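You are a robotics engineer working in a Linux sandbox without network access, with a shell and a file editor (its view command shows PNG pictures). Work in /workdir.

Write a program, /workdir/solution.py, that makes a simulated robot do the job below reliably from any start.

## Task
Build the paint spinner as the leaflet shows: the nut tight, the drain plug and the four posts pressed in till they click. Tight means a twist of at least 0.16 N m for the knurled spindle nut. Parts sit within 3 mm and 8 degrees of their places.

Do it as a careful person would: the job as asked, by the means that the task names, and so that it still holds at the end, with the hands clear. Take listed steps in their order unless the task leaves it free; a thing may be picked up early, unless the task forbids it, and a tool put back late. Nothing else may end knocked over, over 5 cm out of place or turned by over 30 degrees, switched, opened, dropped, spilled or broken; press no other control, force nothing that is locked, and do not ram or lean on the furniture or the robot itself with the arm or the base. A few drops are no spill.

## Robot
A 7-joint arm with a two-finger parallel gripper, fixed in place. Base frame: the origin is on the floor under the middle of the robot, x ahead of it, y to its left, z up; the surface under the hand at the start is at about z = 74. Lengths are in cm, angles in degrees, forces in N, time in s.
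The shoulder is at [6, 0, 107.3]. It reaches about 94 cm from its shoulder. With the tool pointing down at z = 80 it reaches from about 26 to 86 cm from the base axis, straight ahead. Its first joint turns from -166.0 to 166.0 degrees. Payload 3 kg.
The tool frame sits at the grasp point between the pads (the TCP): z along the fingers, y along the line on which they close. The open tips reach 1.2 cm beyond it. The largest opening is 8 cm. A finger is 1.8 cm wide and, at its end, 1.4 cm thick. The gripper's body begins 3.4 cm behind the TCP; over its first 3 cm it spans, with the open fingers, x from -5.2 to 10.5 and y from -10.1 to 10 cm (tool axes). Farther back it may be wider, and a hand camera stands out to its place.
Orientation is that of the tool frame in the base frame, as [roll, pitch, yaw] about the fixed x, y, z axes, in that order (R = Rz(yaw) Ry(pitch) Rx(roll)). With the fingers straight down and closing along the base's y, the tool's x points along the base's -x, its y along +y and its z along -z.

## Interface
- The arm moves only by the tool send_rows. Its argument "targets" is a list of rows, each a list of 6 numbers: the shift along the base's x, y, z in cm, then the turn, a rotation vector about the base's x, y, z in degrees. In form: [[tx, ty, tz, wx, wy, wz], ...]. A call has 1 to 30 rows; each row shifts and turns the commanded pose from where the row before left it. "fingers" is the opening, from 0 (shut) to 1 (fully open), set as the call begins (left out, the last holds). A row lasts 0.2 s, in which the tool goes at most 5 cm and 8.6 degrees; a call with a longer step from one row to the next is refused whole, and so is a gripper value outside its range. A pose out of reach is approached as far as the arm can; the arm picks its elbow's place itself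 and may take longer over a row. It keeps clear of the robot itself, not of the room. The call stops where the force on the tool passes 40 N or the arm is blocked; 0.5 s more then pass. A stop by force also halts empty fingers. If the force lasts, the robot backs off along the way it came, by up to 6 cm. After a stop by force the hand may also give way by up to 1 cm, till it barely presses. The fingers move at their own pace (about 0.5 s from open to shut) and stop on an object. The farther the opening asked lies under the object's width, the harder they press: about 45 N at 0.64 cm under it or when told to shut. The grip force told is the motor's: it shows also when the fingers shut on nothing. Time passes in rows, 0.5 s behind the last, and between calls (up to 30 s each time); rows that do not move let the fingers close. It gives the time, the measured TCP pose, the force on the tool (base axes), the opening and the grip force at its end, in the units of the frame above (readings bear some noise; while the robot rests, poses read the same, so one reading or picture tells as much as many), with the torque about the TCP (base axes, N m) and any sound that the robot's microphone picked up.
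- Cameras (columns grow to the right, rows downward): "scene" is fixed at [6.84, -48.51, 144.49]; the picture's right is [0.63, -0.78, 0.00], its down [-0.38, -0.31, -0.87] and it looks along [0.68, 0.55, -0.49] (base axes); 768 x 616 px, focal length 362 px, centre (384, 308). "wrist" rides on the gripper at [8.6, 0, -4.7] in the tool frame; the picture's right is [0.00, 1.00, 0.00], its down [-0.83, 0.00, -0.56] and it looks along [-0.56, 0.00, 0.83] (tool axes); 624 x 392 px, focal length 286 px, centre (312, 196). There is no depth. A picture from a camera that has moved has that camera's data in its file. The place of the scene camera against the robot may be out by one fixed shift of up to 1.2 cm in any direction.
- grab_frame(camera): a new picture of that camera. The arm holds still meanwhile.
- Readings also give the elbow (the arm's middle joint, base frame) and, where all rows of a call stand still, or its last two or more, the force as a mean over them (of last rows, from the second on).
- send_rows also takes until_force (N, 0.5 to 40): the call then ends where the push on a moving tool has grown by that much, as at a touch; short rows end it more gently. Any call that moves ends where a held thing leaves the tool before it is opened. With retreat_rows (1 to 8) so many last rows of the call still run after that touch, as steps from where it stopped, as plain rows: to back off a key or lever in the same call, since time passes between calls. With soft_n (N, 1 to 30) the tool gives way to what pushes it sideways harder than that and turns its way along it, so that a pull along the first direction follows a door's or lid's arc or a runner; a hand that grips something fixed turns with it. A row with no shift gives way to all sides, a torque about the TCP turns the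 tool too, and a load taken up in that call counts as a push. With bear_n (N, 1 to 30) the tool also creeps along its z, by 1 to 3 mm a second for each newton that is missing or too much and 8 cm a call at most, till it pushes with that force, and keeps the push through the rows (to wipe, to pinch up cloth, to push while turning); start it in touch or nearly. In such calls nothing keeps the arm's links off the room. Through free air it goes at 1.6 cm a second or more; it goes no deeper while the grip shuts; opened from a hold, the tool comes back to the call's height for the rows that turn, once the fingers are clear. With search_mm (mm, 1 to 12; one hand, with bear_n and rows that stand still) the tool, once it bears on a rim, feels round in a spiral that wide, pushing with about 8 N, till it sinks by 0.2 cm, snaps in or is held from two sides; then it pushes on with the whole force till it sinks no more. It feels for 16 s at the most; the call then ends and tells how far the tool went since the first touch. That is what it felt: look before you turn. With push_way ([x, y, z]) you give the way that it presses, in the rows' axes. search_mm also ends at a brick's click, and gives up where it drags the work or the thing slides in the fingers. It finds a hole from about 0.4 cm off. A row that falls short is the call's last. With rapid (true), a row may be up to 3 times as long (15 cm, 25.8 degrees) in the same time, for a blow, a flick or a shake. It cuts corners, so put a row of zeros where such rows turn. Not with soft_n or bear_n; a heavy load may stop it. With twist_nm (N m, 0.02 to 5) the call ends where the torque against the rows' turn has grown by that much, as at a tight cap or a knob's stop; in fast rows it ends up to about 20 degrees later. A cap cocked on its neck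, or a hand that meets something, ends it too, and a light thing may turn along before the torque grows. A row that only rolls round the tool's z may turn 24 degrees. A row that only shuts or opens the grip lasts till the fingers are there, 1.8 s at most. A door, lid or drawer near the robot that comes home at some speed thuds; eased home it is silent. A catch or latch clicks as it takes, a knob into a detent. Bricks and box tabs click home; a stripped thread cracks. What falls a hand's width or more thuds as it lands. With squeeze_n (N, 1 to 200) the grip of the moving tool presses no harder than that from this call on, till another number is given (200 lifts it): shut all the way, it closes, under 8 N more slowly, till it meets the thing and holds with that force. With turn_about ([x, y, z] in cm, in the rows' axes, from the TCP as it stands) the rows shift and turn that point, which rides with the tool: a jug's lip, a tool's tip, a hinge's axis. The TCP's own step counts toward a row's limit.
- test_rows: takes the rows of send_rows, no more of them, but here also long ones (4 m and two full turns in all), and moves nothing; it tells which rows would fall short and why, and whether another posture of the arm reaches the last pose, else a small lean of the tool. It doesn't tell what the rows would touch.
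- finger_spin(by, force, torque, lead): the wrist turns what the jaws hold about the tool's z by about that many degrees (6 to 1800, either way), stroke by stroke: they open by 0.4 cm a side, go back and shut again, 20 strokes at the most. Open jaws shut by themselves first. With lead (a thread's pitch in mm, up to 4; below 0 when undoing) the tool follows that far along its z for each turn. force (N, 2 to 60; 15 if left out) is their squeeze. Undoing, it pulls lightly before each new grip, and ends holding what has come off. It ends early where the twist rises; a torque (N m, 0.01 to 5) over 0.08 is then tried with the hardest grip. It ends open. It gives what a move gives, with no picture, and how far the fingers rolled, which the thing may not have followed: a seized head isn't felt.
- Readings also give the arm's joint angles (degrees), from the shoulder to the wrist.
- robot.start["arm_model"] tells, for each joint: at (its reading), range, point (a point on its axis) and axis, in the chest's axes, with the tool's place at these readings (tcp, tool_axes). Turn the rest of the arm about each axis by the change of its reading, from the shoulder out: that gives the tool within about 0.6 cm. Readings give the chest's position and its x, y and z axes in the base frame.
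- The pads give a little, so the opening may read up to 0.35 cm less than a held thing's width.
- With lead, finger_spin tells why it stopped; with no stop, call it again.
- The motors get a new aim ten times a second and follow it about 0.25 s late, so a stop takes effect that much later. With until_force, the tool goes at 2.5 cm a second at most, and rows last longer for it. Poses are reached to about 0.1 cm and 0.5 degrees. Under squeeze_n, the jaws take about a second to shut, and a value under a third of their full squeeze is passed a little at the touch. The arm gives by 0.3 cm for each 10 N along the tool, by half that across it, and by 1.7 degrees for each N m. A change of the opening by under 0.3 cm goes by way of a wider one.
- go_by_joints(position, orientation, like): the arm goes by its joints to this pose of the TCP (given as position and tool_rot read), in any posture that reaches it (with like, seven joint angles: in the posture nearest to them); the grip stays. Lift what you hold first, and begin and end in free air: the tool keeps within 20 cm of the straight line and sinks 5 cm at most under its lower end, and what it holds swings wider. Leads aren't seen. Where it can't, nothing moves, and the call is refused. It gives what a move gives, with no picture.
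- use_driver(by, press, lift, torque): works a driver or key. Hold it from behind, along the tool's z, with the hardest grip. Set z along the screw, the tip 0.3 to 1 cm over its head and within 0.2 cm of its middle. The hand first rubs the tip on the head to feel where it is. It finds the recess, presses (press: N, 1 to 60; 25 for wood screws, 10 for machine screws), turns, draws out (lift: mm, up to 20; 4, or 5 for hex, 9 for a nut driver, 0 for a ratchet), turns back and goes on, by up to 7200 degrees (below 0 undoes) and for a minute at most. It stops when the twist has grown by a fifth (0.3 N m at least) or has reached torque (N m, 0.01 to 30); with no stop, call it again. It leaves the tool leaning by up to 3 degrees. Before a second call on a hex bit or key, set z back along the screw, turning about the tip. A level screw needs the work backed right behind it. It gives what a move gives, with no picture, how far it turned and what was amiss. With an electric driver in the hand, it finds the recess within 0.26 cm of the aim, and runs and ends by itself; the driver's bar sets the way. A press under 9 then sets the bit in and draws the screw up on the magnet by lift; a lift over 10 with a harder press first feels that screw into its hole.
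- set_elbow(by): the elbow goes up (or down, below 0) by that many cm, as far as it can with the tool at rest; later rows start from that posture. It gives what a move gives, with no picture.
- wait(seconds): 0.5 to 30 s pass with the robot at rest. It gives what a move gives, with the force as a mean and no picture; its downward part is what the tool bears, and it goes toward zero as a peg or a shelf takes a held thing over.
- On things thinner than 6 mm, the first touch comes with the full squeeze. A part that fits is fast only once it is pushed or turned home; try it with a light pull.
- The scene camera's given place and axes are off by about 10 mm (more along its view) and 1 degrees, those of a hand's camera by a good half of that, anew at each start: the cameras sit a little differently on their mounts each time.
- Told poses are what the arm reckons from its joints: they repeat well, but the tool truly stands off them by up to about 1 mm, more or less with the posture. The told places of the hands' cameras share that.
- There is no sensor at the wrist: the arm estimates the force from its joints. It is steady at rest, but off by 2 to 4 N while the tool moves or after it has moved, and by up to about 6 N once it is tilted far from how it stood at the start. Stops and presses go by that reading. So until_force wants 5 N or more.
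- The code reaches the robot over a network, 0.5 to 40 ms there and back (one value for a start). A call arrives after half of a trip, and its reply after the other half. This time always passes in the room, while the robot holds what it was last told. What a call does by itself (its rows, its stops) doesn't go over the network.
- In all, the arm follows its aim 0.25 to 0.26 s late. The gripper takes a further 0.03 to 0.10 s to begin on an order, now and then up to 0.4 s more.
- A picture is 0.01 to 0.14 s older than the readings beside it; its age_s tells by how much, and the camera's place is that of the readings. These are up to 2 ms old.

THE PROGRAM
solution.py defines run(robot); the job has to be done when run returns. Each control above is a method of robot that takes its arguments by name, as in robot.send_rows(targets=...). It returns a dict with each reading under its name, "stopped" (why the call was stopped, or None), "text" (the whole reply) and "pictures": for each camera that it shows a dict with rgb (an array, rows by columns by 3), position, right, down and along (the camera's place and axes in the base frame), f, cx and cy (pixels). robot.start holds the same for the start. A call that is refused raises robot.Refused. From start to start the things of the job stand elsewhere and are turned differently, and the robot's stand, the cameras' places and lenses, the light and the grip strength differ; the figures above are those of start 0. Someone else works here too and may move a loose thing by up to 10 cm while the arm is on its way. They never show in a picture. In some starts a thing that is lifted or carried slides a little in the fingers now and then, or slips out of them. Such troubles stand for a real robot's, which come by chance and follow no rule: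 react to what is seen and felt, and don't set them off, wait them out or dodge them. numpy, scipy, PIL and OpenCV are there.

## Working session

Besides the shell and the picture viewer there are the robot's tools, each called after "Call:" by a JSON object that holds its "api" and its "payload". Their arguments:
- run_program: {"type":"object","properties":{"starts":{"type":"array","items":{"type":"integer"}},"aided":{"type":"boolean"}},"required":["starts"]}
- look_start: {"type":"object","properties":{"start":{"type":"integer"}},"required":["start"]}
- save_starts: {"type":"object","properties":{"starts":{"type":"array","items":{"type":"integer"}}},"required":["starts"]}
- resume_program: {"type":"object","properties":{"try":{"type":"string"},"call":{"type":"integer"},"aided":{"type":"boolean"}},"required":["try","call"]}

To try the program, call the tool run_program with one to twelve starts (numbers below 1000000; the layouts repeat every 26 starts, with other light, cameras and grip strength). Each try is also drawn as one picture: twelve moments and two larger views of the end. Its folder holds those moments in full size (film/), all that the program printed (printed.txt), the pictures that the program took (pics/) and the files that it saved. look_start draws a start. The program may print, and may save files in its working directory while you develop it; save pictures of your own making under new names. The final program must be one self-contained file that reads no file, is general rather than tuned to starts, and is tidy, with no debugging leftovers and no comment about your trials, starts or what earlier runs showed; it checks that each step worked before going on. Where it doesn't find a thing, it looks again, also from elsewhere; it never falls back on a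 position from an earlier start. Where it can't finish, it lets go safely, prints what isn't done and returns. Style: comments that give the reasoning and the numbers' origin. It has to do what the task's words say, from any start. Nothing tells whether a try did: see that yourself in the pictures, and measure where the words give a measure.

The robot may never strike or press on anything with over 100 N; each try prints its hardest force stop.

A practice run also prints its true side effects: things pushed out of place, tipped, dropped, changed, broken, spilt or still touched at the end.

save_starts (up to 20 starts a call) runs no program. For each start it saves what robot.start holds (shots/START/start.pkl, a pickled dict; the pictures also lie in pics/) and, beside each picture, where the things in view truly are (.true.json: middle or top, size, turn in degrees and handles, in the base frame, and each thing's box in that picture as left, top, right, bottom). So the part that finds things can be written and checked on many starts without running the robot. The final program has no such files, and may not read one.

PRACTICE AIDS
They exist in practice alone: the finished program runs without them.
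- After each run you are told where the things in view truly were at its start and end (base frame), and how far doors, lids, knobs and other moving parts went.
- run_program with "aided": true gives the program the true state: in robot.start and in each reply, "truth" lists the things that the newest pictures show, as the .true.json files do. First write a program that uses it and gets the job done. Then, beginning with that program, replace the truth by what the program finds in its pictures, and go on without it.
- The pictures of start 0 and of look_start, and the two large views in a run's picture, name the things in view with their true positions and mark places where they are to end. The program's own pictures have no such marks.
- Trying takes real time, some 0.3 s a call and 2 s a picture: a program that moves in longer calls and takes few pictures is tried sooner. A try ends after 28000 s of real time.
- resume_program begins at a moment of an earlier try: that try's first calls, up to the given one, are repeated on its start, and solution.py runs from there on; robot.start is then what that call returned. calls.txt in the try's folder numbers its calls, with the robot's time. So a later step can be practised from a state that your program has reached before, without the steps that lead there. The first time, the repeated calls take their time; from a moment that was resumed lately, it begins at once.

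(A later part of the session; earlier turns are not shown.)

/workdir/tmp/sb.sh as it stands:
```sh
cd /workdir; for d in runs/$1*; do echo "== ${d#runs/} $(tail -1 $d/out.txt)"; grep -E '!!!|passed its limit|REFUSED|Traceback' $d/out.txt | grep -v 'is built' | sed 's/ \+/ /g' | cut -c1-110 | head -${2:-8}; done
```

Call:
{"api": "run_program", "payload": {"starts": [180,181,182,183,184,185,186,187,188,189,190,191], "aided": true}}

```text
start 180: the program ran to its end; ended at 1088 s after 605 calls; force stops 0; side effects: none; picture: runs/061_start180/film.png
truly, at the start (base frame, cm): splash bowl middle [56.4, 59.6, 76.5], turned 120.0 degrees; spacer sleeve middle [82.2, -10.3, 74.7], turned 91.0 degrees; ball bearing middle [44.8, 0.2, 74.5], turned -149.0 degrees; paint shield middle [53.8, -10.8, 74.6], turned 157.0 degrees; spinner hub middle [71.9, -3.2, 75.6], turned -103.0 degrees; wide washer middle [74.4, -12.2, 74.1], turned -109.0 degrees; red spinner arm middle [69.2, 10.1, 75.8], turned 3.0 degrees; yellow spinner arm middle [69.5, 4.0, 75.8], turned -8.0 degrees; drain plug middle [53.4, 10.6, 75.3], turned -143.0 degrees; red canvas post middle [46.8, 27.0, 76.0], turned 128.0 degrees; red canvas post middle [52.4, 26.9, 76.0], turned -16.0 degrees; yellow canvas post middle [43.1, 27.3, 75.6], turned -83.0 degrees; yellow canvas post middle [81.3, 11.8, 75.6], turned 67.0 degrees; knurled spindle nut middle [82.7, -2.2, 74.7], turned -53.0 degrees; cast spinner foot middle [69.0, 33.0, 81.4], turned -90.0 degrees
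truly, at the end (base frame, cm): splash bowl middle [69.1, 32.9, 78.5], turned -93.0 degrees; spacer sleeve middle [69.0, 33.0, 80.9], turned 121.0 degrees; paint shield middle [69.0, 33.0, 83.3], turned -165.0 degrees; spinner hub middle [69.0, 33.0, 85.6], turned -179.0 degrees; wide washer middle [69.0, 33.0, 87.3], turned -74.0 degrees; red spinner arm middle [69.0, 33.0, 86.0], turned -89.0 degrees; yellow spinner arm middle [69.0, 33.0, 86.8], turned -180.0 degrees; drain plug middle [59.7, 33.3, 77.3], turned -144.0 degrees; red canvas post middle [69.1, 25.0, 87.7], turned 147.0 degrees; red canvas post middle [68.9, 41.0, 87.7], turned 16.0 degrees; yellow canvas post middle [61.0, 33.0, 88.1], turned -53.0 degrees; yellow canvas post middle [77.0, 33.1, 88.1], turned 36.0 degrees; knurled spindle nut middle [69.0, 33.0, 88.2], turned -23.0 degrees; cast spinner foot middle [69.0, 33.0, 81.4], turned -90.0 degrees

start 181: the program ran to its end; ended at 1185 s after 640 calls; force stops 0; side effects: none; picture: runs/061_start181/film.png
truly, at the start (base frame, cm): splash bowl middle [13.7, 79.4, 76.5], turned 17.0 degrees; spacer sleeve middle [52.8, 11.4, 74.7], turned -135.0 degrees; ball bearing middle [41.9, 45.4, 74.5], turned -111.0 degrees; paint shield middle [78.5, 18.3, 74.6], turned -91.0 degrees; spinner hub middle [42.6, 28.7, 75.6], turned 62.0 degrees; wide washer middle [54.7, 31.1, 74.1], turned -22.0 degrees; red spinner arm middle [65.8, 51.0, 75.5], turned 41.0 degrees; yellow spinner arm middle [67.1, 39.3, 74.4], turned 44.0 degrees; drain plug middle [29.1, 50.6, 75.3], turned -142.0 degrees; red canvas post middle [52.8, 67.7, 76.0], turned 71.0 degrees; red canvas post middle [33.8, 71.9, 76.0], turned 93.0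 degrees; yellow canvas post middle [78.7, 32.0, 75.6], turned 53.0 degrees; knurled spindle nut middle [59.2, 27.1, 74.7], turned 80.0 degrees
truly, at the end (base frame, cm): splash bowl middle [43.3, 61.5, 78.5], turned -47.0 degrees; spacer sleeve middle [43.2, 61.6, 80.9], turned -75.0 degrees; paint shield middle [43.2, 61.6, 83.3], turned -31.0 degrees; spinner hub middle [43.2, 61.6, 85.6], turned 46.0 degrees; wide washer middle [43.2, 61.5, 87.3], turned 45.0 degrees; red spinner arm middle [43.2, 61.6, 86.0], turned 135.0 degrees; yellow spinner arm middle [43.2, 61.6, 86.8], turned 45.0 degrees; drain plug middle [36.4, 55.1, 77.3], turned 58.0 degrees; red canvas post middle [48.9, 56.0, 87.7], turned 120.0 degrees; red canvas post middle [37.5, 67.2, 87.7], turned -127.0 degrees; yellow canvas post middle [37.5, 56.0, 88.1], turned -41.0 degrees; yellow canvas post middle [48.9, 67.2, 88.1], turned 112.0 degrees; knurled spindle nut middle [43.2, 61.5, 88.2], turned 139.0 degrees; cast spinner foot middle [43.2, 61.5, 81.4], turned -45.0 degrees

start 182: the program ran to its end; ended at 1425 s after 811 calls; force stops 0; side effects: none; picture: runs/061_start182/film.png
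truly, at the start (base frame, cm): splash bowl middle [69.7, 63.0, 76.5], turned -144.0 degrees; spacer sleeve middle [58.0, 23.5, 74.7], turned 122.0 degrees; ball bearing middle [55.4, 18.6, 74.5], turned 81.0 degrees; paint shield middle [73.5, -22.7, 74.6], turned -83.0 degrees; spinner hub middle [49.0, 9.8, 75.6], turned -113.0 degrees; wide washer middle [83.7, -2.5, 74.1], turned -55.0 degrees; red spinner arm middle [77.0, 9.7, 75.8], turned 1.0 degrees; yellow spinner arm middle [76.5, 4.6, 75.8], turned -2.0 degrees; drain plug middle [83.7, -9.0, 75.3], turned -135.0 degrees; red canvas post middle [65.0, -11.1, 76.0], turned -34.0 degrees; red canvas post middle [87.6, 33.9, 76.0], turned 36.0 degrees; yellow canvas post middle [88.5, 15.4, 75.6], turned 41.0 degrees; yellow canvas post middle [82.4, 14.0, 75.6], turned 72.0 degrees; knurled spindle nut middle [65.5, -1.2, 74.7], turned -122.0 degrees
truly, at the end (base frame, cm): splash bowl middle [74.0, 32.8, 78.5], turned -90.0 degrees; spacer sleeve middle [74.1, 32.8, 80.9], turned 142.0 degrees; paint shield middle [74.1, 32.8, 83.3], turned -54.0 degrees; spinner hub middle [74.1, 32.8, 85.6], turned -180.0 degrees; wide washer middle [74.1, 32.8, 87.3], turned -17.0 degrees; red spinner arm middle [74.0, 32.8, 86.0], turned -90.0 degrees; yellow spinner arm middle [74.0, 32.8, 86.8], turned 0.0 degrees; drain plug middle [64.6, 32.7, 77.3], turned 69.0 degrees; red canvas post middle [74.1, 24.8, 87.7], turned -13.0 degrees; red canvas post middle [74.0, 40.8, 87.7], turned -122.0 degrees; yellow canvas post middle [66.0, 32.8, 88.1], turned 103.0 degrees; yellow canvas post middle [82.0, 32.9, 88.1], turned 13.0 degrees; knurled spindle nut middle [74.1, 32.8, 88.2], turned -111.0 degrees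; cast spinner foot middle [74.1, 32.8, 81.4], turned -89.0 degrees

start 183: the program ran to its end; ended at 1029 s after 554 calls; force stops 0; side effects: none; picture: runs/061_start183/film.png
truly, at the start (base frame, cm): splash bowl middle [11.8, 80.3, 76.5], turned -48.0 degrees; spacer sleeve middle [70.0, 36.5, 74.7], turned 96.0 degrees; ball bearing middle [51.8, 51.0, 74.5], turned -146.0 degrees; paint shield middle [66.0, 15.2, 74.6], turned -123.0 degrees; spinner hub middle [47.8, 29.3, 75.6], turned 146.0 degrees; wide washer middle [66.3, 25.9, 74.1], turned -49.0 degrees; red spinner arm middle [58.4, 43.2, 75.8], turned 46.0 degrees; yellow spinner arm middle [65.6, 43.0, 75.8], turned 44.0 degrees; drain plug middle [35.8, 34.2, 75.3], turned 90.0 degrees; red canvas post middle [23.2, 65.7, 76.0], turned -134.0 degrees; red canvas post middle [57.1, 47.3, 74.7], turned -123.0 degrees; yellow canvas post middle [85.6, 34.4, 75.6], turned 23.0 degrees; knurled spindle nut middle [56.0, 14.6, 74.7], turned 121.0 degrees; cast spinner foot middle [43.1, 61.5, 81.4], turned -45.0 degrees
truly, at the end (base frame, cm): splash bowl middle [43.1, 61.4, 78.5], turned -46.0 degrees; spacer sleeve middle [43.1, 61.5, 80.9], turned 153.0 degrees; paint shield middle [43.1, 61.5, 83.3], turned -62.0 degrees; spinner hub middle [43.1, 61.5, 85.6], turned 135.0 degrees; wide washer middle [43.1, 61.5, 87.3], turned 19.0 degrees; red spinner arm middle [43.1, 61.6, 86.0], turned 135.0 degrees; yellow spinner arm middle [43.1, 61.6, 86.8], turned 46.0 degrees; drain plug middle [36.3, 54.9, 77.3], turned 140.0 degrees; red canvas post middle [37.4, 67.2, 87.7], turned -72.0 degrees; red canvas post middle [48.8, 55.9, 87.7], turned -60.0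 degrees; yellow canvas post middle [48.7, 67.3, 88.1], turned -98.0 degrees; yellow canvas post middle [37.5, 55.9, 88.1], turned 54.0 degrees; knurled spindle nut middle [43.1, 61.5, 88.2], turned -179.0 degrees; cast spinner foot middle [43.1, 61.5, 81.4], turned -45.0 degrees

start 184: the program ran to its end; ended at 1244 s after 659 calls; force stops 0; side effects: none; picture: runs/061_start184/film.png
truly, at the start (base frame, cm): splash bowl middle [70.4, 52.8, 76.5], turned 58.0 degrees; spacer sleeve middle [39.2, -5.4, 74.7], turned 20.0 degrees; ball bearing middle [52.1, -28.8, 74.5], turned 89.0 degrees; paint shield middle [85.4, -20.0, 74.6], turned 43.0 degrees; spinner hub middle [70.5, -38.8, 75.6], turned -89.0 degrees; wide washer middle [76.4, -22.3, 74.1], turned -98.0 degrees; red spinner arm middle [71.3, -6.0, 75.8], turned -3.0 degrees; yellow spinner arm middle [68.6, -13.4, 75.5], turned 6.0 degrees; drain plug middle [59.7, -1.0, 75.3], turned -28.0 degrees; red canvas post middle [54.9, 15.0, 76.0], turned 138.0 degrees; red canvas post middle [43.0, 0.1, 76.0], turned 61.0 degrees; yellow canvas post middle [41.5, 9.0, 75.6], turned -77.0 degrees; yellow canvas post middle [54.8, 1.6, 74.7], turned -86.0 degrees; knurled spindle nut middle [62.4, -22.4, 74.7], turned -84.0 degrees; cast spinner foot middle [69.0, 18.0, 81.4], turned -90.0 degrees
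truly, at the end (base frame, cm): splash bowl middle [69.0, 18.1, 78.5], turned -95.0 degrees; spacer sleeve middle [69.0, 18.0, 80.9], turned 171.0 degrees; paint shield middle [69.0, 18.0, 83.3], turned -77.0 degrees; spinner hub middle [69.0, 18.0, 85.6], turned -178.0 degrees; wide washer middle [69.0, 18.0, 87.3], turned -87.0 degrees; red spinner arm middle [69.0, 18.1, 86.0], turned 92.0 degrees; yellow spinner arm middle [69.0, 18.1, 86.8], turned 2.0 degrees; drain plug middle [59.6, 18.9, 77.3], turned 59.0 degrees; red canvas post middle [68.7, 26.1, 87.7], turned 148.0 degrees; red canvas post middle [69.2, 10.1, 87.7], turned -71.0 degrees; yellow canvas post middle [61.0, 17.8, 88.1], turned -107.0 degrees; yellow canvas post middle [77.0, 18.3, 88.1], turned -137.0 degrees; knurled spindle nut middle [69.0, 18.0, 88.2], turned -64.0 degrees; cast spinner foot middle [69.0, 18.0, 81.4], turned -90.0 degrees

start 185: the program ran to its end; ended at 999 s after 531 calls; force stops 0; side effects: none; picture: runs/061_start185/film.png
truly, at the start (base frame, cm): splash bowl middle [61.9, 51.6, 76.5], turned -82.0 degrees; spacer sleeve middle [39.0, -4.5, 74.7], turned 175.0 degrees; ball bearing middle [44.3, -20.6, 74.5], turned -81.0 degrees; paint shield middle [76.9, -31.5, 74.6], turned 166.0 degrees; spinner hub middle [44.8, -1.8, 75.6], turned 96.0 degrees; wide washer middle [79.3, -23.3, 74.1], turned -107.0 degrees; red spinner arm middle [71.2, -4.5, 75.8], turned 9.0 degrees; yellow spinner arm middle [74.1, -11.7, 75.8], turned 5.0 degrees; drain plug middle [85.8, -0.7, 75.3], turned -111.0 degrees; red canvas post middle [73.4, -22.2, 76.0], turned 102.0 degrees; red canvas post middle [82.3, 9.4, 76.0], turned 6.0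 degrees; yellow canvas post middle [53.3, 30.1, 75.6], turned -81.0 degrees; yellow canvas post middle [93.3, -15.0, 75.6], turned -96.0 degrees; knurled spindle nut middle [63.4, -17.7, 74.7], turned -9.0 degrees; cast spinner foot middle [69.0, 18.0, 81.4], turned -90.0 degrees
truly, at the end (base frame, cm): splash bowl middle [69.0, 18.0, 78.5], turned -93.0 degrees; spacer sleeve middle [69.0, 17.9, 80.9], turned -47.0 degrees; paint shield middle [69.0, 18.0, 83.3], turned -173.0 degrees; spinner hub middle [69.0, 18.0, 85.6], turned 93.0 degrees; wide washer middle [69.0, 18.0, 87.3], turned -87.0 degrees; red spinner arm middle [69.0, 18.0, 86.0], turned 95.0 degrees; yellow spinner arm middle [69.0, 18.0, 86.8], turned 4.0 degrees; drain plug middle [59.6, 18.4, 77.3], turned 79.0 degrees; red canvas post middle [69.6, 10.0, 87.7], turned 112.0 degrees; red canvas post middle [68.3, 26.0, 87.7], turned -113.0 degrees; yellow canvas post middle [77.0, 18.5, 88.1], turned -71.0 degrees; yellow canvas post middle [61.0, 17.5, 88.1], turned 104.0 degrees; knurled spindle nut middle [69.0, 18.0, 88.2], turned 11.0 degrees; cast spinner foot middle [69.0, 18.0, 81.4], turned -90.0 degrees

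start 186: the program ran to its end; ended at 1122 s after 610 calls; force stops 0; side effects: none; picture: runs/061_start186/film.png
truly, at the start (base frame, cm): splash bowl middle [69.3, 46.0, 76.5], turned -10.0 degrees; spacer sleeve middle [49.0, 13.2, 74.7], turned -162.0 degrees; ball bearing middle [78.2, -25.7, 74.5], turned -106.0 degrees; paint shield middle [91.7, -12.5, 74.6], turned -85.0 degrees; spinner hub middle [52.4, -6.5, 75.6], turned 40.0 degrees; wide washer middle [60.7, -28.4, 74.1], turned -119.0 degrees; red spinner arm middle [70.5, -4.5, 75.8], turned 6.0 degrees; yellow spinner arm middle [71.0, -13.8, 75.2], turned 0.0 degrees; drain plug middle [80.1, -20.9, 75.3], turned -67.0 degrees; red canvas post middle [42.3, -12.2, 76.0], turned 173.0 degrees; red canvas post middle [82.5, 20.2, 76.0], turned -73.0 degrees; yellow canvas post middle [65.7, 5.0, 75.6], turned -6.0 degrees; yellow canvas post middle [85.4, 7.7, 75.6], turned -177.0 degrees; knurled spindle nut middle [60.4, 4.3, 74.7], turned -99.0 degrees; cast spinner foot middle [69.0, 18.0, 81.4], turned -90.0 degrees
truly, at the end (base frame, cm): splash bowl middle [69.0, 18.1, 78.5], turned -90.0 degrees; spacer sleeve middle [69.0, 18.0, 80.9], turned -140.0 degrees; paint shield middle [69.0, 18.0, 83.3], turned 105.0 degrees; spinner hub middle [69.0, 18.0, 85.6], turned 0.0 degrees; wide washer middle [69.0, 18.0, 87.3], turned -88.0 degrees; red spinner arm middle [69.0, 18.1, 86.0], turned 90.0 degrees; yellow spinner arm middle [69.0, 18.0, 86.8], turned -1.0 degrees; drain plug middle [59.6, 18.1, 77.3], turned -107.0 degrees; red canvas post middle [69.1, 10.1, 87.7], turned -158.0 degrees; red canvas post middle [69.0, 26.1, 87.7], turned -23.0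 degrees; yellow canvas post middle [77.0, 17.9, 88.1], turned -98.0 degrees; yellow canvas post middle [61.0, 18.1, 88.1], turned 23.0 degrees; knurled spindle nut middle [69.0, 18.0, 88.2], turned -169.0 degrees; cast spinner foot middle [69.0, 18.0, 81.4], turned -90.0 degrees

start 187: the program ran to its end; ended at 1501 s after 796 calls; force stops 0; side effects: none; picture: runs/061_start187/film.png
truly, at the start (base frame, cm): splash bowl middle [73.8, -0.6, 76.5], turned 130.0 degrees; spacer sleeve middle [31.3, -60.0, 74.7], turned 42.0 degrees; ball bearing middle [33.6, -47.5, 74.5], turned -47.0 degrees; paint shield middle [32.8, -78.1, 74.6], turned 26.0 degrees; spinner hub middle [53.2, -19.4, 75.6], turned 105.0 degrees; wide washer middle [28.6, -64.0, 74.7], turned -128.0 degrees; red spinner arm middle [45.5, -51.0, 75.8], turned -46.0 degrees; yellow spinner arm middle [39.8, -59.4, 75.1], turned -45.0 degrees; drain plug middle [69.3, -48.4, 75.3], turned -123.0 degrees; red canvas post middle [41.7, -28.6, 76.0], turned 107.0 degrees; red canvas post middle [76.4, -38.0, 76.0], turned -69.0 degrees; yellow canvas post middle [51.9, -63.3, 75.6], turned 79.0 degrees; yellow canvas post middle [47.7, -72.0, 75.6], turned -4.0 degrees; knurled spindle nut middle [64.4, -51.6, 74.7], turned 6.0 degrees; cast spinner foot middle [61.5, -36.1, 81.4], turned -135.0 degrees
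truly, at the end (base frame, cm): splash bowl middle [61.5, -35.9, 78.5], turned -136.0 degrees; spacer sleeve middle [61.6, -36.0, 80.9], turned -15.0 degrees; paint shield middle [61.6, -36.0, 83.3], turned 63.0 degrees; spinner hub middle [61.6, -36.0, 85.6], turned 124.0 degrees; wide washer middle [61.5, -36.0, 87.3], turned -108.0 degrees; red spinner arm middle [61.6, -35.9, 86.0], turned 34.0 degrees; yellow spinner arm middle [61.6, -36.0, 86.8], turned 124.0 degrees; drain plug middle [55.1, -29.1, 77.3], turned -106.0 degrees; red canvas post middle [55.0, -40.4, 87.7], turned 67.0 degrees; red canvas post middle [68.2, -31.5, 87.7], turned 103.0 degrees; yellow canvas post middle [66.1, -42.7, 88.1], turned 38.0 degrees; yellow canvas post middle [57.2, -29.3, 88.1], turned 26.0 degrees; knurled spindle nut middle [61.5, -36.0, 88.2], turned -74.0 degrees; cast spinner foot middle [61.5, -36.0, 81.4], turned -138.0 degrees

start 188: the program ran to its end; ended at 1070 s after 571 calls; force stops 0; side effects: none; picture: runs/061_start188/film.png
truly, at the start (base frame, cm): splash bowl middle [67.6, 61.6, 76.5], turned 49.0 degrees; spacer sleeve middle [56.6, -4.2, 74.7], turned -163.0 degrees; ball bearing middle [53.6, 9.3, 74.5], turned 26.0 degrees; paint shield middle [87.9, -18.3, 74.6], turned -91.0 degrees; spinner hub middle [64.4, -31.0, 75.6], turned 82.0 degrees; wide washer middle [58.0, -18.9, 74.1], turned -79.0 degrees; red spinner arm middle [69.3, -0.4, 75.8], turned -3.0 degrees; yellow spinner arm middle [70.4, -10.6, 74.4], turned 10.0 degrees; drain plug middle [83.8, 1.5, 75.3], turned -5.0 degrees; red canvas post middle [85.9, 5.3, 76.0], turned 25.0 degrees; red canvas post middle [82.8, 9.5, 76.0], turned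 171.0 degrees; yellow canvas post middle [49.1, -4.0, 75.6], turned -56.0 degrees; yellow canvas post middle [80.7, 24.1, 75.6], turned -130.0 degrees; knurled spindle nut middle [44.3, -12.6, 74.7], turned 45.0 degrees; cast spinner foot middle [69.0, 23.0, 81.4], turned -90.0 degrees
truly, at the end (base frame, cm): splash bowl middle [69.0, 22.9, 78.5], turned -90.0 degrees; spacer sleeve middle [69.0, 23.0, 80.9], turned -142.0 degrees; paint shield middle [69.0, 23.0, 83.3], turned -61.0 degrees; spinner hub middle [69.0, 23.0, 85.6], turned 0.0 degrees; wide washer middle [69.0, 23.0, 87.3], turned -54.0 degrees; red spinner arm middle [69.0, 23.1, 86.0], turned 89.0 degrees; yellow spinner arm middle [69.0, 23.1, 86.8], turned 0.0 degrees; drain plug middle [59.6, 22.9, 77.3], turned -25.0 degrees; red canvas post middle [68.9, 15.1, 87.7], turned 35.0 degrees; red canvas post middle [69.1, 31.1, 87.7], turned 102.0 degrees; yellow canvas post middle [61.0, 23.0, 88.1], turned -37.0 degrees; yellow canvas post middle [77.0, 23.1, 88.1], turned -100.0 degrees; knurled spindle nut middle [69.0, 23.0, 88.2], turned 85.0 degrees; cast spinner foot middle [69.0, 23.0, 81.4], turned -90.0 degrees

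start 189: the program ran to its end; ended at 1232 s after 674 calls; force stops 0; side effects: none; picture: runs/061_start189/film.png
truly, at the start (base frame, cm): splash bowl middle [62.0, 58.0, 76.5], turned 50.0 degrees; spacer sleeve middle [48.9, -5.5, 74.7], turned -33.0 degrees; ball bearing middle [50.3, 7.4, 74.5], turned 142.0 degrees; paint shield middle [57.1, -25.2, 74.6], turned 161.0 degrees; spinner hub middle [61.6, 15.9, 75.6], turned 113.0 degrees; wide washer middle [69.6, -13.7, 75.0], turned -69.0 degrees; red spinner arm middle [70.1, 5.3, 75.8], turned 1.0 degrees; yellow spinner arm middle [69.5, -0.8, 75.8], turned 0.0 degrees; drain plug middle [52.0, 21.9, 75.3], turned -11.0 degrees; red canvas post middle [76.9, -12.5, 76.0], turned 14.0 degrees; red canvas post middle [91.4, -6.2, 76.0], turned 150.0 degrees; yellow canvas post middle [47.2, 27.2, 75.6], turned -52.0 degrees; yellow canvas post middle [82.0, 15.9, 75.6], turned -122.0 degrees; knurled spindle nut middle [68.2, -7.6, 74.7], turned 151.0 degrees
truly, at the end (base frame, cm): splash bowl middle [68.8, 28.1, 78.5], turned -91.0 degrees; spacer sleeve middle [68.9, 28.2, 80.9], turned -138.0 degrees; paint shield middle [68.9, 28.2, 83.3], turned -178.0 degrees; spinner hub middle [68.9, 28.2, 85.6], turned -89.0 degrees; wide washer middle [68.9, 28.2, 87.3], turned -66.0 degrees; red spinner arm middle [68.9, 28.2, 86.0], turned -89.0 degrees; yellow spinner arm middle [68.9, 28.2, 86.8], turned 0.0 degrees; drain plug middle [59.4, 28.3, 77.3], turned 179.0 degrees; red canvas post middle [69.0, 20.2, 87.7], turned 34.0 degrees; red canvas post middle [68.8, 36.2, 87.7], turned 171.0 degrees; yellow canvas post middle [60.9, 28.2, 88.1], turned -22.0 degrees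; yellow canvas post middle [76.9, 28.3, 88.1], turned -54.0 degrees; knurled spindle nut middle [68.9, 28.2, 88.2], turned 171.0 degrees; cast spinner foot middle [68.9, 28.2, 81.4], turned -81.0 degrees

start 190: the program ran to its end; ended at 1117 s after 604 calls; force stops 0; side effects: none; picture: runs/061_start190/film.png
truly, at the start (base frame, cm): splash bowl middle [60.5, 63.2, 76.5], turned -93.0 degrees; spacer sleeve middle [44.2, 7.4, 74.7], turned -144.0 degrees; ball bearing middle [59.8, 1.0, 74.5], turned 40.0 degrees; paint shield middle [92.4, 12.7, 74.6], turned 164.0 degrees; spinner hub middle [58.4, -15.9, 75.6], turned -22.0 degrees; wide washer middle [78.8, -0.3, 74.1], turned -75.0 degrees; red spinner arm middle [68.0, 14.6, 75.8], turned 5.0 degrees; yellow spinner arm middle [67.2, 9.0, 75.8], turned 1.0 degrees; drain plug middle [80.4, 14.9, 75.3], turned 94.0 degrees; red canvas post middle [58.3, 33.1, 76.0], turned -59.0 degrees; red canvas post middle [52.1, 39.5, 76.0], turned -168.0 degrees; yellow canvas post middle [45.3, 14.3, 75.6], turned -155.0 degrees; yellow canvas post middle [46.8, 38.5, 75.6], turned 150.0 degrees; knurled spindle nut middle [71.6, 1.9, 74.7], turned 37.0 degrees
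truly, at the end (base frame, cm): splash bowl middle [69.0, 37.9, 78.5], turned -90.0 degrees; spacer sleeve middle [69.0, 38.0, 80.9], turned 88.0 degrees; paint shield middle [69.0, 38.0, 83.3], turned -66.0 degrees; spinner hub middle [69.0, 38.0, 85.6], turned -89.0 degrees; wide washer middle [69.0, 38.0, 87.3], turned -46.0 degrees; red spinner arm middle [69.1, 38.0, 86.0], turned -89.0 degrees; yellow spinner arm middle [69.1, 38.0, 86.8], turned 1.0 degrees; drain plug middle [59.6, 37.9, 77.3], turned 96.0 degrees; red canvas post middle [69.2, 30.0, 87.7], turned 32.0 degrees; red canvas post middle [69.0, 46.0, 87.7], turned -128.0 degrees; yellow canvas post middle [61.1, 37.9, 88.1], turned -144.0 degrees; yellow canvas post middle [77.1, 38.1, 88.1], turned 180.0 degrees; knurled spindle nut middle [69.0, 38.0, 88.2], turned 68.0 degrees; cast spinner foot middle [69.0, 38.0, 81.4], turned -90.0 degrees

start 191: the program ran to its end; ended at 1043 s after 562 calls; force stops 0; side effects: none; picture: runs/061_start191/film.png
truly, at the start (base frame, cm): splash bowl middle [20.4, 76.8, 76.5], turned -111.0 degrees; spacer sleeve middle [80.9, 26.3, 74.7], turned 83.0 degrees; ball bearing middle [67.5, 24.0, 74.5], turned -5.0 degrees; paint shield middle [51.5, 24.9, 74.6], turned 84.0 degrees; spinner hub middle [31.1, 35.2, 75.6], turned -59.0 degrees; wide washer middle [63.2, 27.7, 74.1], turned -45.0 degrees; red spinner arm middle [60.0, 46.1, 75.8], turned 52.0 degrees; yellow spinner arm middle [63.8, 41.5, 75.8], turned 45.0 degrees; drain plug middle [27.3, 51.4, 75.3], turned -12.0 degrees; red canvas post middle [41.0, 29.7, 76.0], turned 10.0 degrees; red canvas post middle [32.1, 54.1, 76.0], turned 92.0 degrees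; yellow canvas post middle [78.7, 48.1, 75.6], turned 72.0 degrees; yellow canvas post middle [67.8, 61.8, 75.6], turned 175.0 degrees; knurled spindle nut middle [72.2, 37.4, 74.7], turned -14.0 degrees
truly, at the end (base frame, cm): splash bowl middle [43.1, 61.4, 78.5], turned -45.0 degrees; spacer sleeve middle [43.1, 61.5, 80.9], turned -27.0 degrees; paint shield middle [43.1, 61.5, 83.3], turned 144.0 degrees; spinner hub middle [43.1, 61.5, 85.6], turned -46.0 degrees; wide washer middle [43.1, 61.5, 87.3], turned 16.0 degrees; red spinner arm middle [43.0, 61.5, 86.0], turned 134.0 degrees; yellow spinner arm middle [43.1, 61.6, 86.8], turned 44.0 degrees; drain plug middle [36.4, 54.8, 77.3], turned -142.0 degrees; red canvas post middle [48.6, 55.8, 87.7], turned 60.0 degrees; red canvas post middle [37.5, 67.3, 87.7], turned 133.0 degrees; yellow canvas post middle [37.3, 56.0, 88.1], turned -98.0 degrees; yellow canvas post middle [48.8, 67.1, 88.1], turned 76.0 degrees; knurled spindle nut middle [43.1, 61.5, 88.2], turned 46.0 degrees; cast spinner foot middle [43.1, 61.5, 81.4], turned -45.0 degrees
```

```bash
cd /workdir; sh tmp/sb.sh 061 8; rm -rf tmp/src_061; cp -r src tmp/src_061; grep -n -E "hub|arm" runs/061_start187/out.txt | cut -c1-150 | sed -n 1,40p
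```

```text
== 061_start180  605 END clock 1087.7 cpu 68 pictures 119
 198 !!! Setback: the bearing slipped out of the fingers. 
 257 !!! Setback: the fingers missed the shield. 
== 061_start181  640 END clock 1185.5 cpu 86 pictures 114
== 061_start182  811 END clock 1425.0 cpu 109 pictures 148
 271 !!! Setback: the fingers missed the plug. 
 753 !!! Setback: the yellow post slipped out of the fingers. 
== 061_start183  554 END clock 1029.3 cpu 76 pictures 102
== 061_start184  659 END clock 1244.2 cpu 96 pictures 123
 563 !!! Setback: the yellow post does not click. 
== 061_start185  531 END clock 998.6 cpu 71 pictures 101
== 061_start186  610 END clock 1121.5 cpu 106 pictures 112
== 061_start187  796 END clock 1501.4 cpu 130 pictures 145
 405 !!! Setback: the yellow arm slipped out of the fingers. 
== 061_start188  571 END clock 1069.9 cpu 63 pictures 103
== 061_start189  674 END clock 1232.0 cpu 81 pictures 130
 261 !!! Setback: the fingers missed the sleeve. 
== 061_start190  604 END clock 1116.9 cpu 79 pictures 113
 311 !!! Setback: the red arm slipped out of the fingers. 
== 061_start191  562 END clock 1042.9 cpu 77 pictures 99
5:  79    yellow arm true [39.8, -59.4, 75.1] err [0.07 0.01 0.06] tilt 36/36 yaw 0
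8:  79   bring_out red arm
9:  79     shift red arm
10:  79       pick red arm cost 0.2 lean 0/0 play 0.9 at [ 45.57 -50.96  76.77]
11:  85         confirm support 0.88 red arm true [45.5, -51.0, 75.8] err [0.04 0.06 0.02] tilt 0/0 yaw -0
13: 107         inspected red arm true [16.2, -52.2, 74.4] err [ 0.06 -0.03 -0.02] tilt 1/0 yaw 0
52: 303 mount hub 0
53: 303   pick hub cost 0.0 lean 0/0 play 1.8 at [ 53.17 -19.35  75.5 ]
54: 306     confirm support 0.80 hub true [53.2, -19.4, 75.6] err [-0.02  0.05 -0.03] tilt 0/0 yaw 1
55: 320   grip: held hub true [61.6, -36.1, 91.1] err [0.   0.1  0.02] tilt 0/2 yaw 6
56: 328     sits support 0.83 hub true [61.5, -36.1, 85.6] err [ 0.07  0.11 -0.07] tilt 0/0 yaw 0
57: 328   sits hub true [61.5, -36.1, 85.6] err [ 0.06  0.12 -0.03] tilt 0/0 yaw 0 | foot [ 61.56 -35.98]
58: 328 mount red arm 0
59: 328   pick red arm cost 0.4 lean 1/0 play 1.8 at [ 16.25 -52.23  75.41]
60: 333     confirm support 0.89 red arm true [16.2, -52.2, 74.4] err [ 0.06 -0.01 -0.02] tilt 1/0 yaw -0
61: 349   grip: held red arm true [61.5, -36.0, 89.9] err [0.05 0.04 0.02] tilt 0/1 yaw 0
63: 357     sits support 0.83 red arm true [61.5, -36.1, 86.0] err [ 0.09  0.1  -0.11] tilt 0/0 yaw -0
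64: 357   sits red arm true [61.5, -36.1, 86.0] err [0.06 0.11 0.  ] tilt 0/0 yaw -0 | foot [ 61.56 -35.98]
65: 357 mount yellow arm 0
66: 365   inspected yellow arm true [39.8, -59.4, 75.1] err [0.06 0.03 0.07] tilt 35/36 yaw 1
67: 365   shift yellow arm
68: 365     pick yellow arm cost 5.1 lean 0/35 play 1.8 at [ 40.57 -60.07  75.36]
69: 368       confirm support 0.96 yellow arm true [39.8, -59.4, 75.1] err [0.02 0.05 0.07] tilt 35/36 yaw 1
72: 392       inspected yellow arm true [68.9, -2.1, 74.4] err [ 0.01  0.04 -0.01] tilt 1/0 yaw -0
73: 392   pick yellow arm cost 0.2 lean 1/0 play 1.8 at [68.91 -2.06 75.38]
74: 395     confirm support 0.89 yellow arm true [68.9, -2.1, 74.4] err [ 0.04  0.03 -0.01] tilt 1/0 yaw -0
76: 405   LOSE check_hold yellow arm true [68.9, -2.1, 74.4] err [ -5.05 -28.94  19.26] tilt 0/0 yaw -44
77: 405 !!! Setback: the yellow arm slipped out of the fingers. 
78: 413 mount yellow arm 1
79: 413   seek yellow arm
80: 428     inspected yellow arm true [66.7, -20.5, 74.4] err [ 0.04  0.05 -0.  ] tilt 0/0 yaw -0
81: 428   bring_out yellow arm
84: 462     shift yellow arm
85: 462       pick yellow arm cost 0.1 lean 0/0 play 1.8 at [ 66.74 -20.45  75.36]
86: 470         confirm support 0.70 yellow arm true [66.7, -20.5, 74.4] err [ 0.03  0.05 -0.  ] tilt 0/0 yaw -0
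88: 494         inspected yellow arm true [70.2, -10.3, 74.4] err [0.04 0.13 0.  ] tilt 0/0 yaw 0
89: 494   pick yellow arm cost 0.5 lean 0/0 play 1.8 at [ 70.24 -10.17  75.36]
90: 498     confirm support 0.91 yellow arm true [70.2, -10.3, 74.4] err [0.01 0.12 0.  ] tilt 0/0 yaw 0
91: 513   grip: held yellow arm true [63.4, -43.3, 89.9] err [ 0.05 -0.04  0.03] tilt 0/0 yaw 0
94: 525     sits support 0.87 yellow arm true [63.5, -43.5, 86.8] err [-0.01  0.11 -0.03] tilt 0/0 yaw -0
```

```bash
cd /workdir && grep -B14 -A14 "does not click" runs/061_start184/out.txt | cut -c1-200; for s in 180 182 189; do grep -B4 -A4 "fingers missed" runs/061_start$s/out.txt | cut -c1-160; done
```

```text
 495   grip: held red post true [68.7, 26.0, 89.0] err [ 0.06  0.11 -0.04] tilt 0/0
 496   ~ send_rows [68.78, 26.23, 88.64] F [-0.6, 0.8, 2.5] w 1.42 snap  stopped in row 3: it sank and bears again, or is held from two sides; the commanded pose is now the measured one
 505   sits red post true [68.7, 26.0, 87.7] err [0.   0.1  0.05] tilt 0/0 | foot [69.09 18.1 ]  [0.07 0.08 0.  ] tilt 0/0 yaw -0  [0.09 0.05 0.  ] tilt 0/0 yaw -0
 505 mount red post 0
 505   pick red post cost 0.5 lean 10/10 play 1.8 at [43.1   0.14 77.3 ]
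 509     confirm support 0.83 red post true [43.0, 0.1, 76.0] err [0.11 0.   0.05] tilt 0/0
 522   grip: held red post true [69.5, 10.0, 89.1] err [ 0.04  0.04 -0.01] tilt 0/0
 523   ~ send_rows [69.72, 9.92, 88.66] F [-1.5, -1.5, 4.6] w 1.4 snap  stopped in row 3: it sank and bears again, or is held from two sides; the commanded pose is now the measured one
 531   sits red post true [69.6, 10.1, 87.7] err [-0.08 -0.01  0.05] tilt 0/0 | foot [69.09 18.1 ]  [-0.01  0.1   0.  ] tilt 0/0 yaw 0  [0.04 0.03 0.  ] tilt 0/0 yaw 0
 531 mount yellow post 0
 539   inspected yellow post true [54.8, 1.6, 74.7] err [0.17 0.03 0.19] tilt 89/90
 539   pick yellow post cost 6.0 lean 20/69 play 1.8 at [53.56  1.53 75.71]
 544     confirm support 0.88 yellow post true [54.8, 1.6, 74.7] err [0.21 0.02 0.19] tilt 89/90
 561   grip: held yellow post true [77.0, 18.8, 89.4] err [ 0.02 -0.06  0.06] tilt 0/1
 563 !!! Setback: the yellow post does not click. 
 563 set_down
 581   inspected yellow post true [57.0, 41.3, 74.7] err [0.02 0.09 0.13] tilt 91/90
 590 mount yellow post 1
 597   inspected yellow post true [57.0, 41.3, 74.7] err [0.02 0.08 0.18] tilt 91/90
 597   pick yellow post cost 3.4 lean 30/61 play 1.8 at [57.75 41.98 75.75]
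 601     confirm support 0.88 yellow post true [57.0, 41.3, 74.7] err [0.04 0.1  0.18] tilt 91/90
 618   grip: held yellow post true [77.0, 18.5, 89.4] err [0.02 0.01 0.07] tilt 0/1
 619   ~ send_rows [76.87, 17.62, 88.58] F [-1.3, -0.6, 2.4] w 1.37 snap  stopped in row 3: it sank and bears again, or is held from two sides; the commanded pose is now the measured one
 628   sits yellow post true [77.0, 18.4, 88.1] err [0.02 0.12 0.05] tilt 0/0 | foot [69.09 18.1 ]  [0.1  0.03 0.  ] tilt 0/0 yaw 0  [-0.01  0.12  0.  ] tilt 0/0 yaw -0
 628 mount yellow post 0
 628   pick yellow post cost 0.5 lean 5/5 play 1.8 at [41.62  9.01 76.6 ]
 632     confirm support 0.88 yellow post true [41.5, 9.0, 75.6] err [0.11 0.02 0.05] tilt 0/0
 648   grip: held yellow post true [61.0, 17.7, 89.4] err [-0.    0.02  0.02] tilt 0/0
 649   ~ send_rows [60.93, 17.82, 88.7] F [-0.5, -1.2, 1.7] w 1.4 snap  stopped in row 3: it sank and bears again, or is held from two sides; the commanded pose is now the measured one
 246 mount shield 0
 246   pick shield cost 0.0 lean 0/0 play 1.8 at [ 53.77 -10.87  75.35]
 251     confirm support 0.91 shield true [53.8, -10.8, 74.6] err [-0.02 -0.07  0.05] tilt 0/0
 257     LOSE pick shield true [53.8, -10.8, 74.6] err [-0.03 -0.07  0.05] tilt 0/0
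 257 !!! Setback: the fingers missed the shield. 
 266 mount shield 1
 266   seek shield
 283     inspected shield true [59.4, -15.8, 74.6] err [-0.02 -0.02  0.05] tilt 0/0
 283   pick shield cost 0.0 lean 0/0 play 1.8 at [ 59.38 -15.82  75.35]
 260 mount plug 0
 260   pick plug cost 0.2 lean 2/2 play 1.8 at [83.61 -9.11 76.85]
 265     confirm support 0.94 plug true [83.7, -9.0, 75.3] err [-0.03 -0.17  0.05] tilt 0/0
 271     LOSE pick plug true [83.7, -9.0, 75.3] err [-0.09 -0.12  0.05] tilt 0/0
 271 !!! Setback: the fingers missed the plug. 
 279 mount plug 1
 290   find_drain support 0.95 drain [64.52 32.65 76.22] tilt 0
 290   seek plug
 307     inspected plug true [82.1, -15.9, 74.8] err [-0.1  -0.02 -0.13] tilt 92/90
 251 mount sleeve 0
 251   pick sleeve cost 0.1 lean 0/0 play 1.8 at [48.89 -5.51 75.35]
 255     confirm support 0.93 sleeve true [48.9, -5.5, 74.7] err [0.02 0.   0.05] tilt 0/0
 261     LOSE pick sleeve true [48.9, -5.5, 74.7] err [-0.01 -0.01  0.05] tilt 0/0
 261 !!! Setback: the fingers missed the sleeve. 
 269 mount sleeve 1
 269   seek sleeve
 287     inspected sleeve true [42.1, -9.4, 74.7] err [-0.    0.05  0.05] tilt 0/0
 287   pick sleeve cost 0.4 lean 5/5 play 1.8 at [42.07 -9.32 75.42]
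```

```bash
cd /workdir && awk '$1>=556 && $1<=564 || $1>=614 && $1<=620' runs/061_start184/io.txt | cut -c1-330; grep -l "does not click" runs/0[3-6]*/out.txt; grep -h -B3 "snap" runs/0[4-6]*/out.txt | grep -E "pick .*(post|plug)" | sed 's/.*lean [0-9]*\///' | awk '{print int($1/10)*10}' | sort -n | uniq -c; sed -n '562,563p' runs/061_start184/calls.txt | cut -c1-400
```

```text
556 send_r {'targets': ([4.27, 8.9, 9.0, 23.54, 14.81, -2.77], 12)} -> 1052.7 [78.21, 11.01, 92.49] [179.5, 68.9, -116.0] F [-0.9, -1.6, -2.5] T [0.12, 0.04, 0.09] w 1.35 34.6 j [-7, 38, 6, 97, 88, 56, -131]  
557 send_r {'targets': ([-1.4, 6.88, 4.0, 0.0, 0.0, 5.51], 5)} -> 1054.2 [76.76, 17.87, 96.47] [-179.8, 68.9, -110.0] F [-0.5, -1.9, -2.9] T [0.26, 0.2, 0.03] w 1.35 34.7 j [-3, 34, 9, 99, 86, 55, -128]  
558 send_r {'targets': ([0.0, -0.0, -4.21, 0.0, -0.0, 0.0], 4)} -> 1055.5 [76.78, 17.98, 92.34] [-179.7, 69.0, -109.9] F [-1.0, 0.0, -1.6] T [0.1, 0.19, 0.11] w 1.35 35.0 j [-3, 39, 9, 97, 88, 54, -132]  
560 send_r {'targets': ([0.0, 0.0, -1.4, 0.0, 0.0, 0.0], 5), 'until_force': 6} -> 1057.2 [76.74, 17.99, 90.89] [-179.8, 69.0, -110.0] F [-1.5, 0.3, -1.4] T [0.02, 0.11, 0.05] w 1.35 35.0 j [-3, 40, 9, 97, 88, 54, -133]  
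562 send_r {'targets': ([0.0, 0.0, 0.0, 0.0, 0.0, 0.0], 3), 'bear_n': 14, 'search_mm': 4, 'push_way': [0, 0, -1]} -> 1075.0 [76.26, 17.82, 89.68] [-178.8, 69.3, -109.7] F [2.7, -3.5, 6.9] T [0.27, 0.07, 0.13] w 1.35 34.7 j [-4, 41, 10, 98, 89, 54, -135]  
563 send_r {'targets': ([0.0, 0.0, 0.0, 0.0, 0.0, 0.0], 3), 'bear_n': 20, 'search_mm': 4, 'push_way': [0, 0, -1]} -> 1091.7 [76.27, 18.37, 89.73] [179.8, 69.0, -106.7] F [-4.2, -1.7, 3.8] T [0.2, 0.21, 0.06] w 1.35 35.4 j [-4, 42, 10, 95, 84, 57, -133]  
564 send_r {'targets': ([0.0, 0.0, 8.77, 0.0, 0.0, 0.0], 8)} -> 1095.3 [76.34, 18.37, 98.18] [-179.8, 69.0, -106.4] F [-0.3, -1.4, -2.4] T [0.12, 0.17, 0.04] w 1.35 35.1 j [-5, 34, 10, 98, 82, 58, -126]  
614 go_by_ {} -> 1176.3 [76.72, 17.69, 97.5] [-179.9, 60.7, -110.1] F [-1.1, -0.1, -2.5] T [0.17, 0.16, 0.09] w 1.37 35.1 j [4, 32, 1, 98, 80, 53, -120]  
615 send_r {'targets': ([0.0, 0.0, -5.71, -0.0, 0.0, -0.0], 5)} -> 1177.9 [76.74, 17.72, 91.78] [-179.9, 60.8, -110.1] F [0.2, -1.0, -1.7] T [0.16, 0.15, 0.22] w 1.37 34.9 j [3, 37, 2, 97, 83, 51, -126]  
617 send_r {'targets': ([0.0, 0.0, -1.4, 0.0, 0.0, 0.0], 5), 'until_force': 6} -> 1179.6 [76.71, 17.68, 90.41] [-179.9, 60.7, -110.1] F [-1.0, -1.4, -2.3] T [0.12, 0.04, 0.18] w 1.37 34.8 j [3, 39, 3, 97, 83, 51, -127]  
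619 send_r {'targets': ([0.0, 0.0, 0.0, 0.0, 0.0, 0.0], 3), 'bear_n': 14, 'search_mm': 4, 'push_way': [0, 0, -1]} -> 1182.6 [76.87, 17.62, 88.58] [176.8, 60.4, -112.7] F [-1.3, -0.6, 2.4] T [0.14, 0.2, 0.02] w 1.37 35.3 j [3, 41, 3, 95, 83, 52, -126] stopped in row 3: it sank and bears again, or is held from two sides; the comma
620 send_r {'targets': ([0.0, 0.0, 0.0, 0.0, 0.0, 0.0], 2), 'fingers': 0.28375} -> 1184.5 [76.86, 17.54, 88.66] [176.9, 60.4, -112.6] F [-0.4, -1.7, -2.8] T [0.16, 0.22, 0.19] w 2.27 0.1 j [3, 41, 3, 95, 82, 52, -126]  
runs/040_start98/out.txt
runs/061_start184/out.txt
    232 0
     52 10
     10 20
      6 30
      6 40
     10 50
      3 60
562 1075.0 s send_rows
563 1091.7 s send_rows
```

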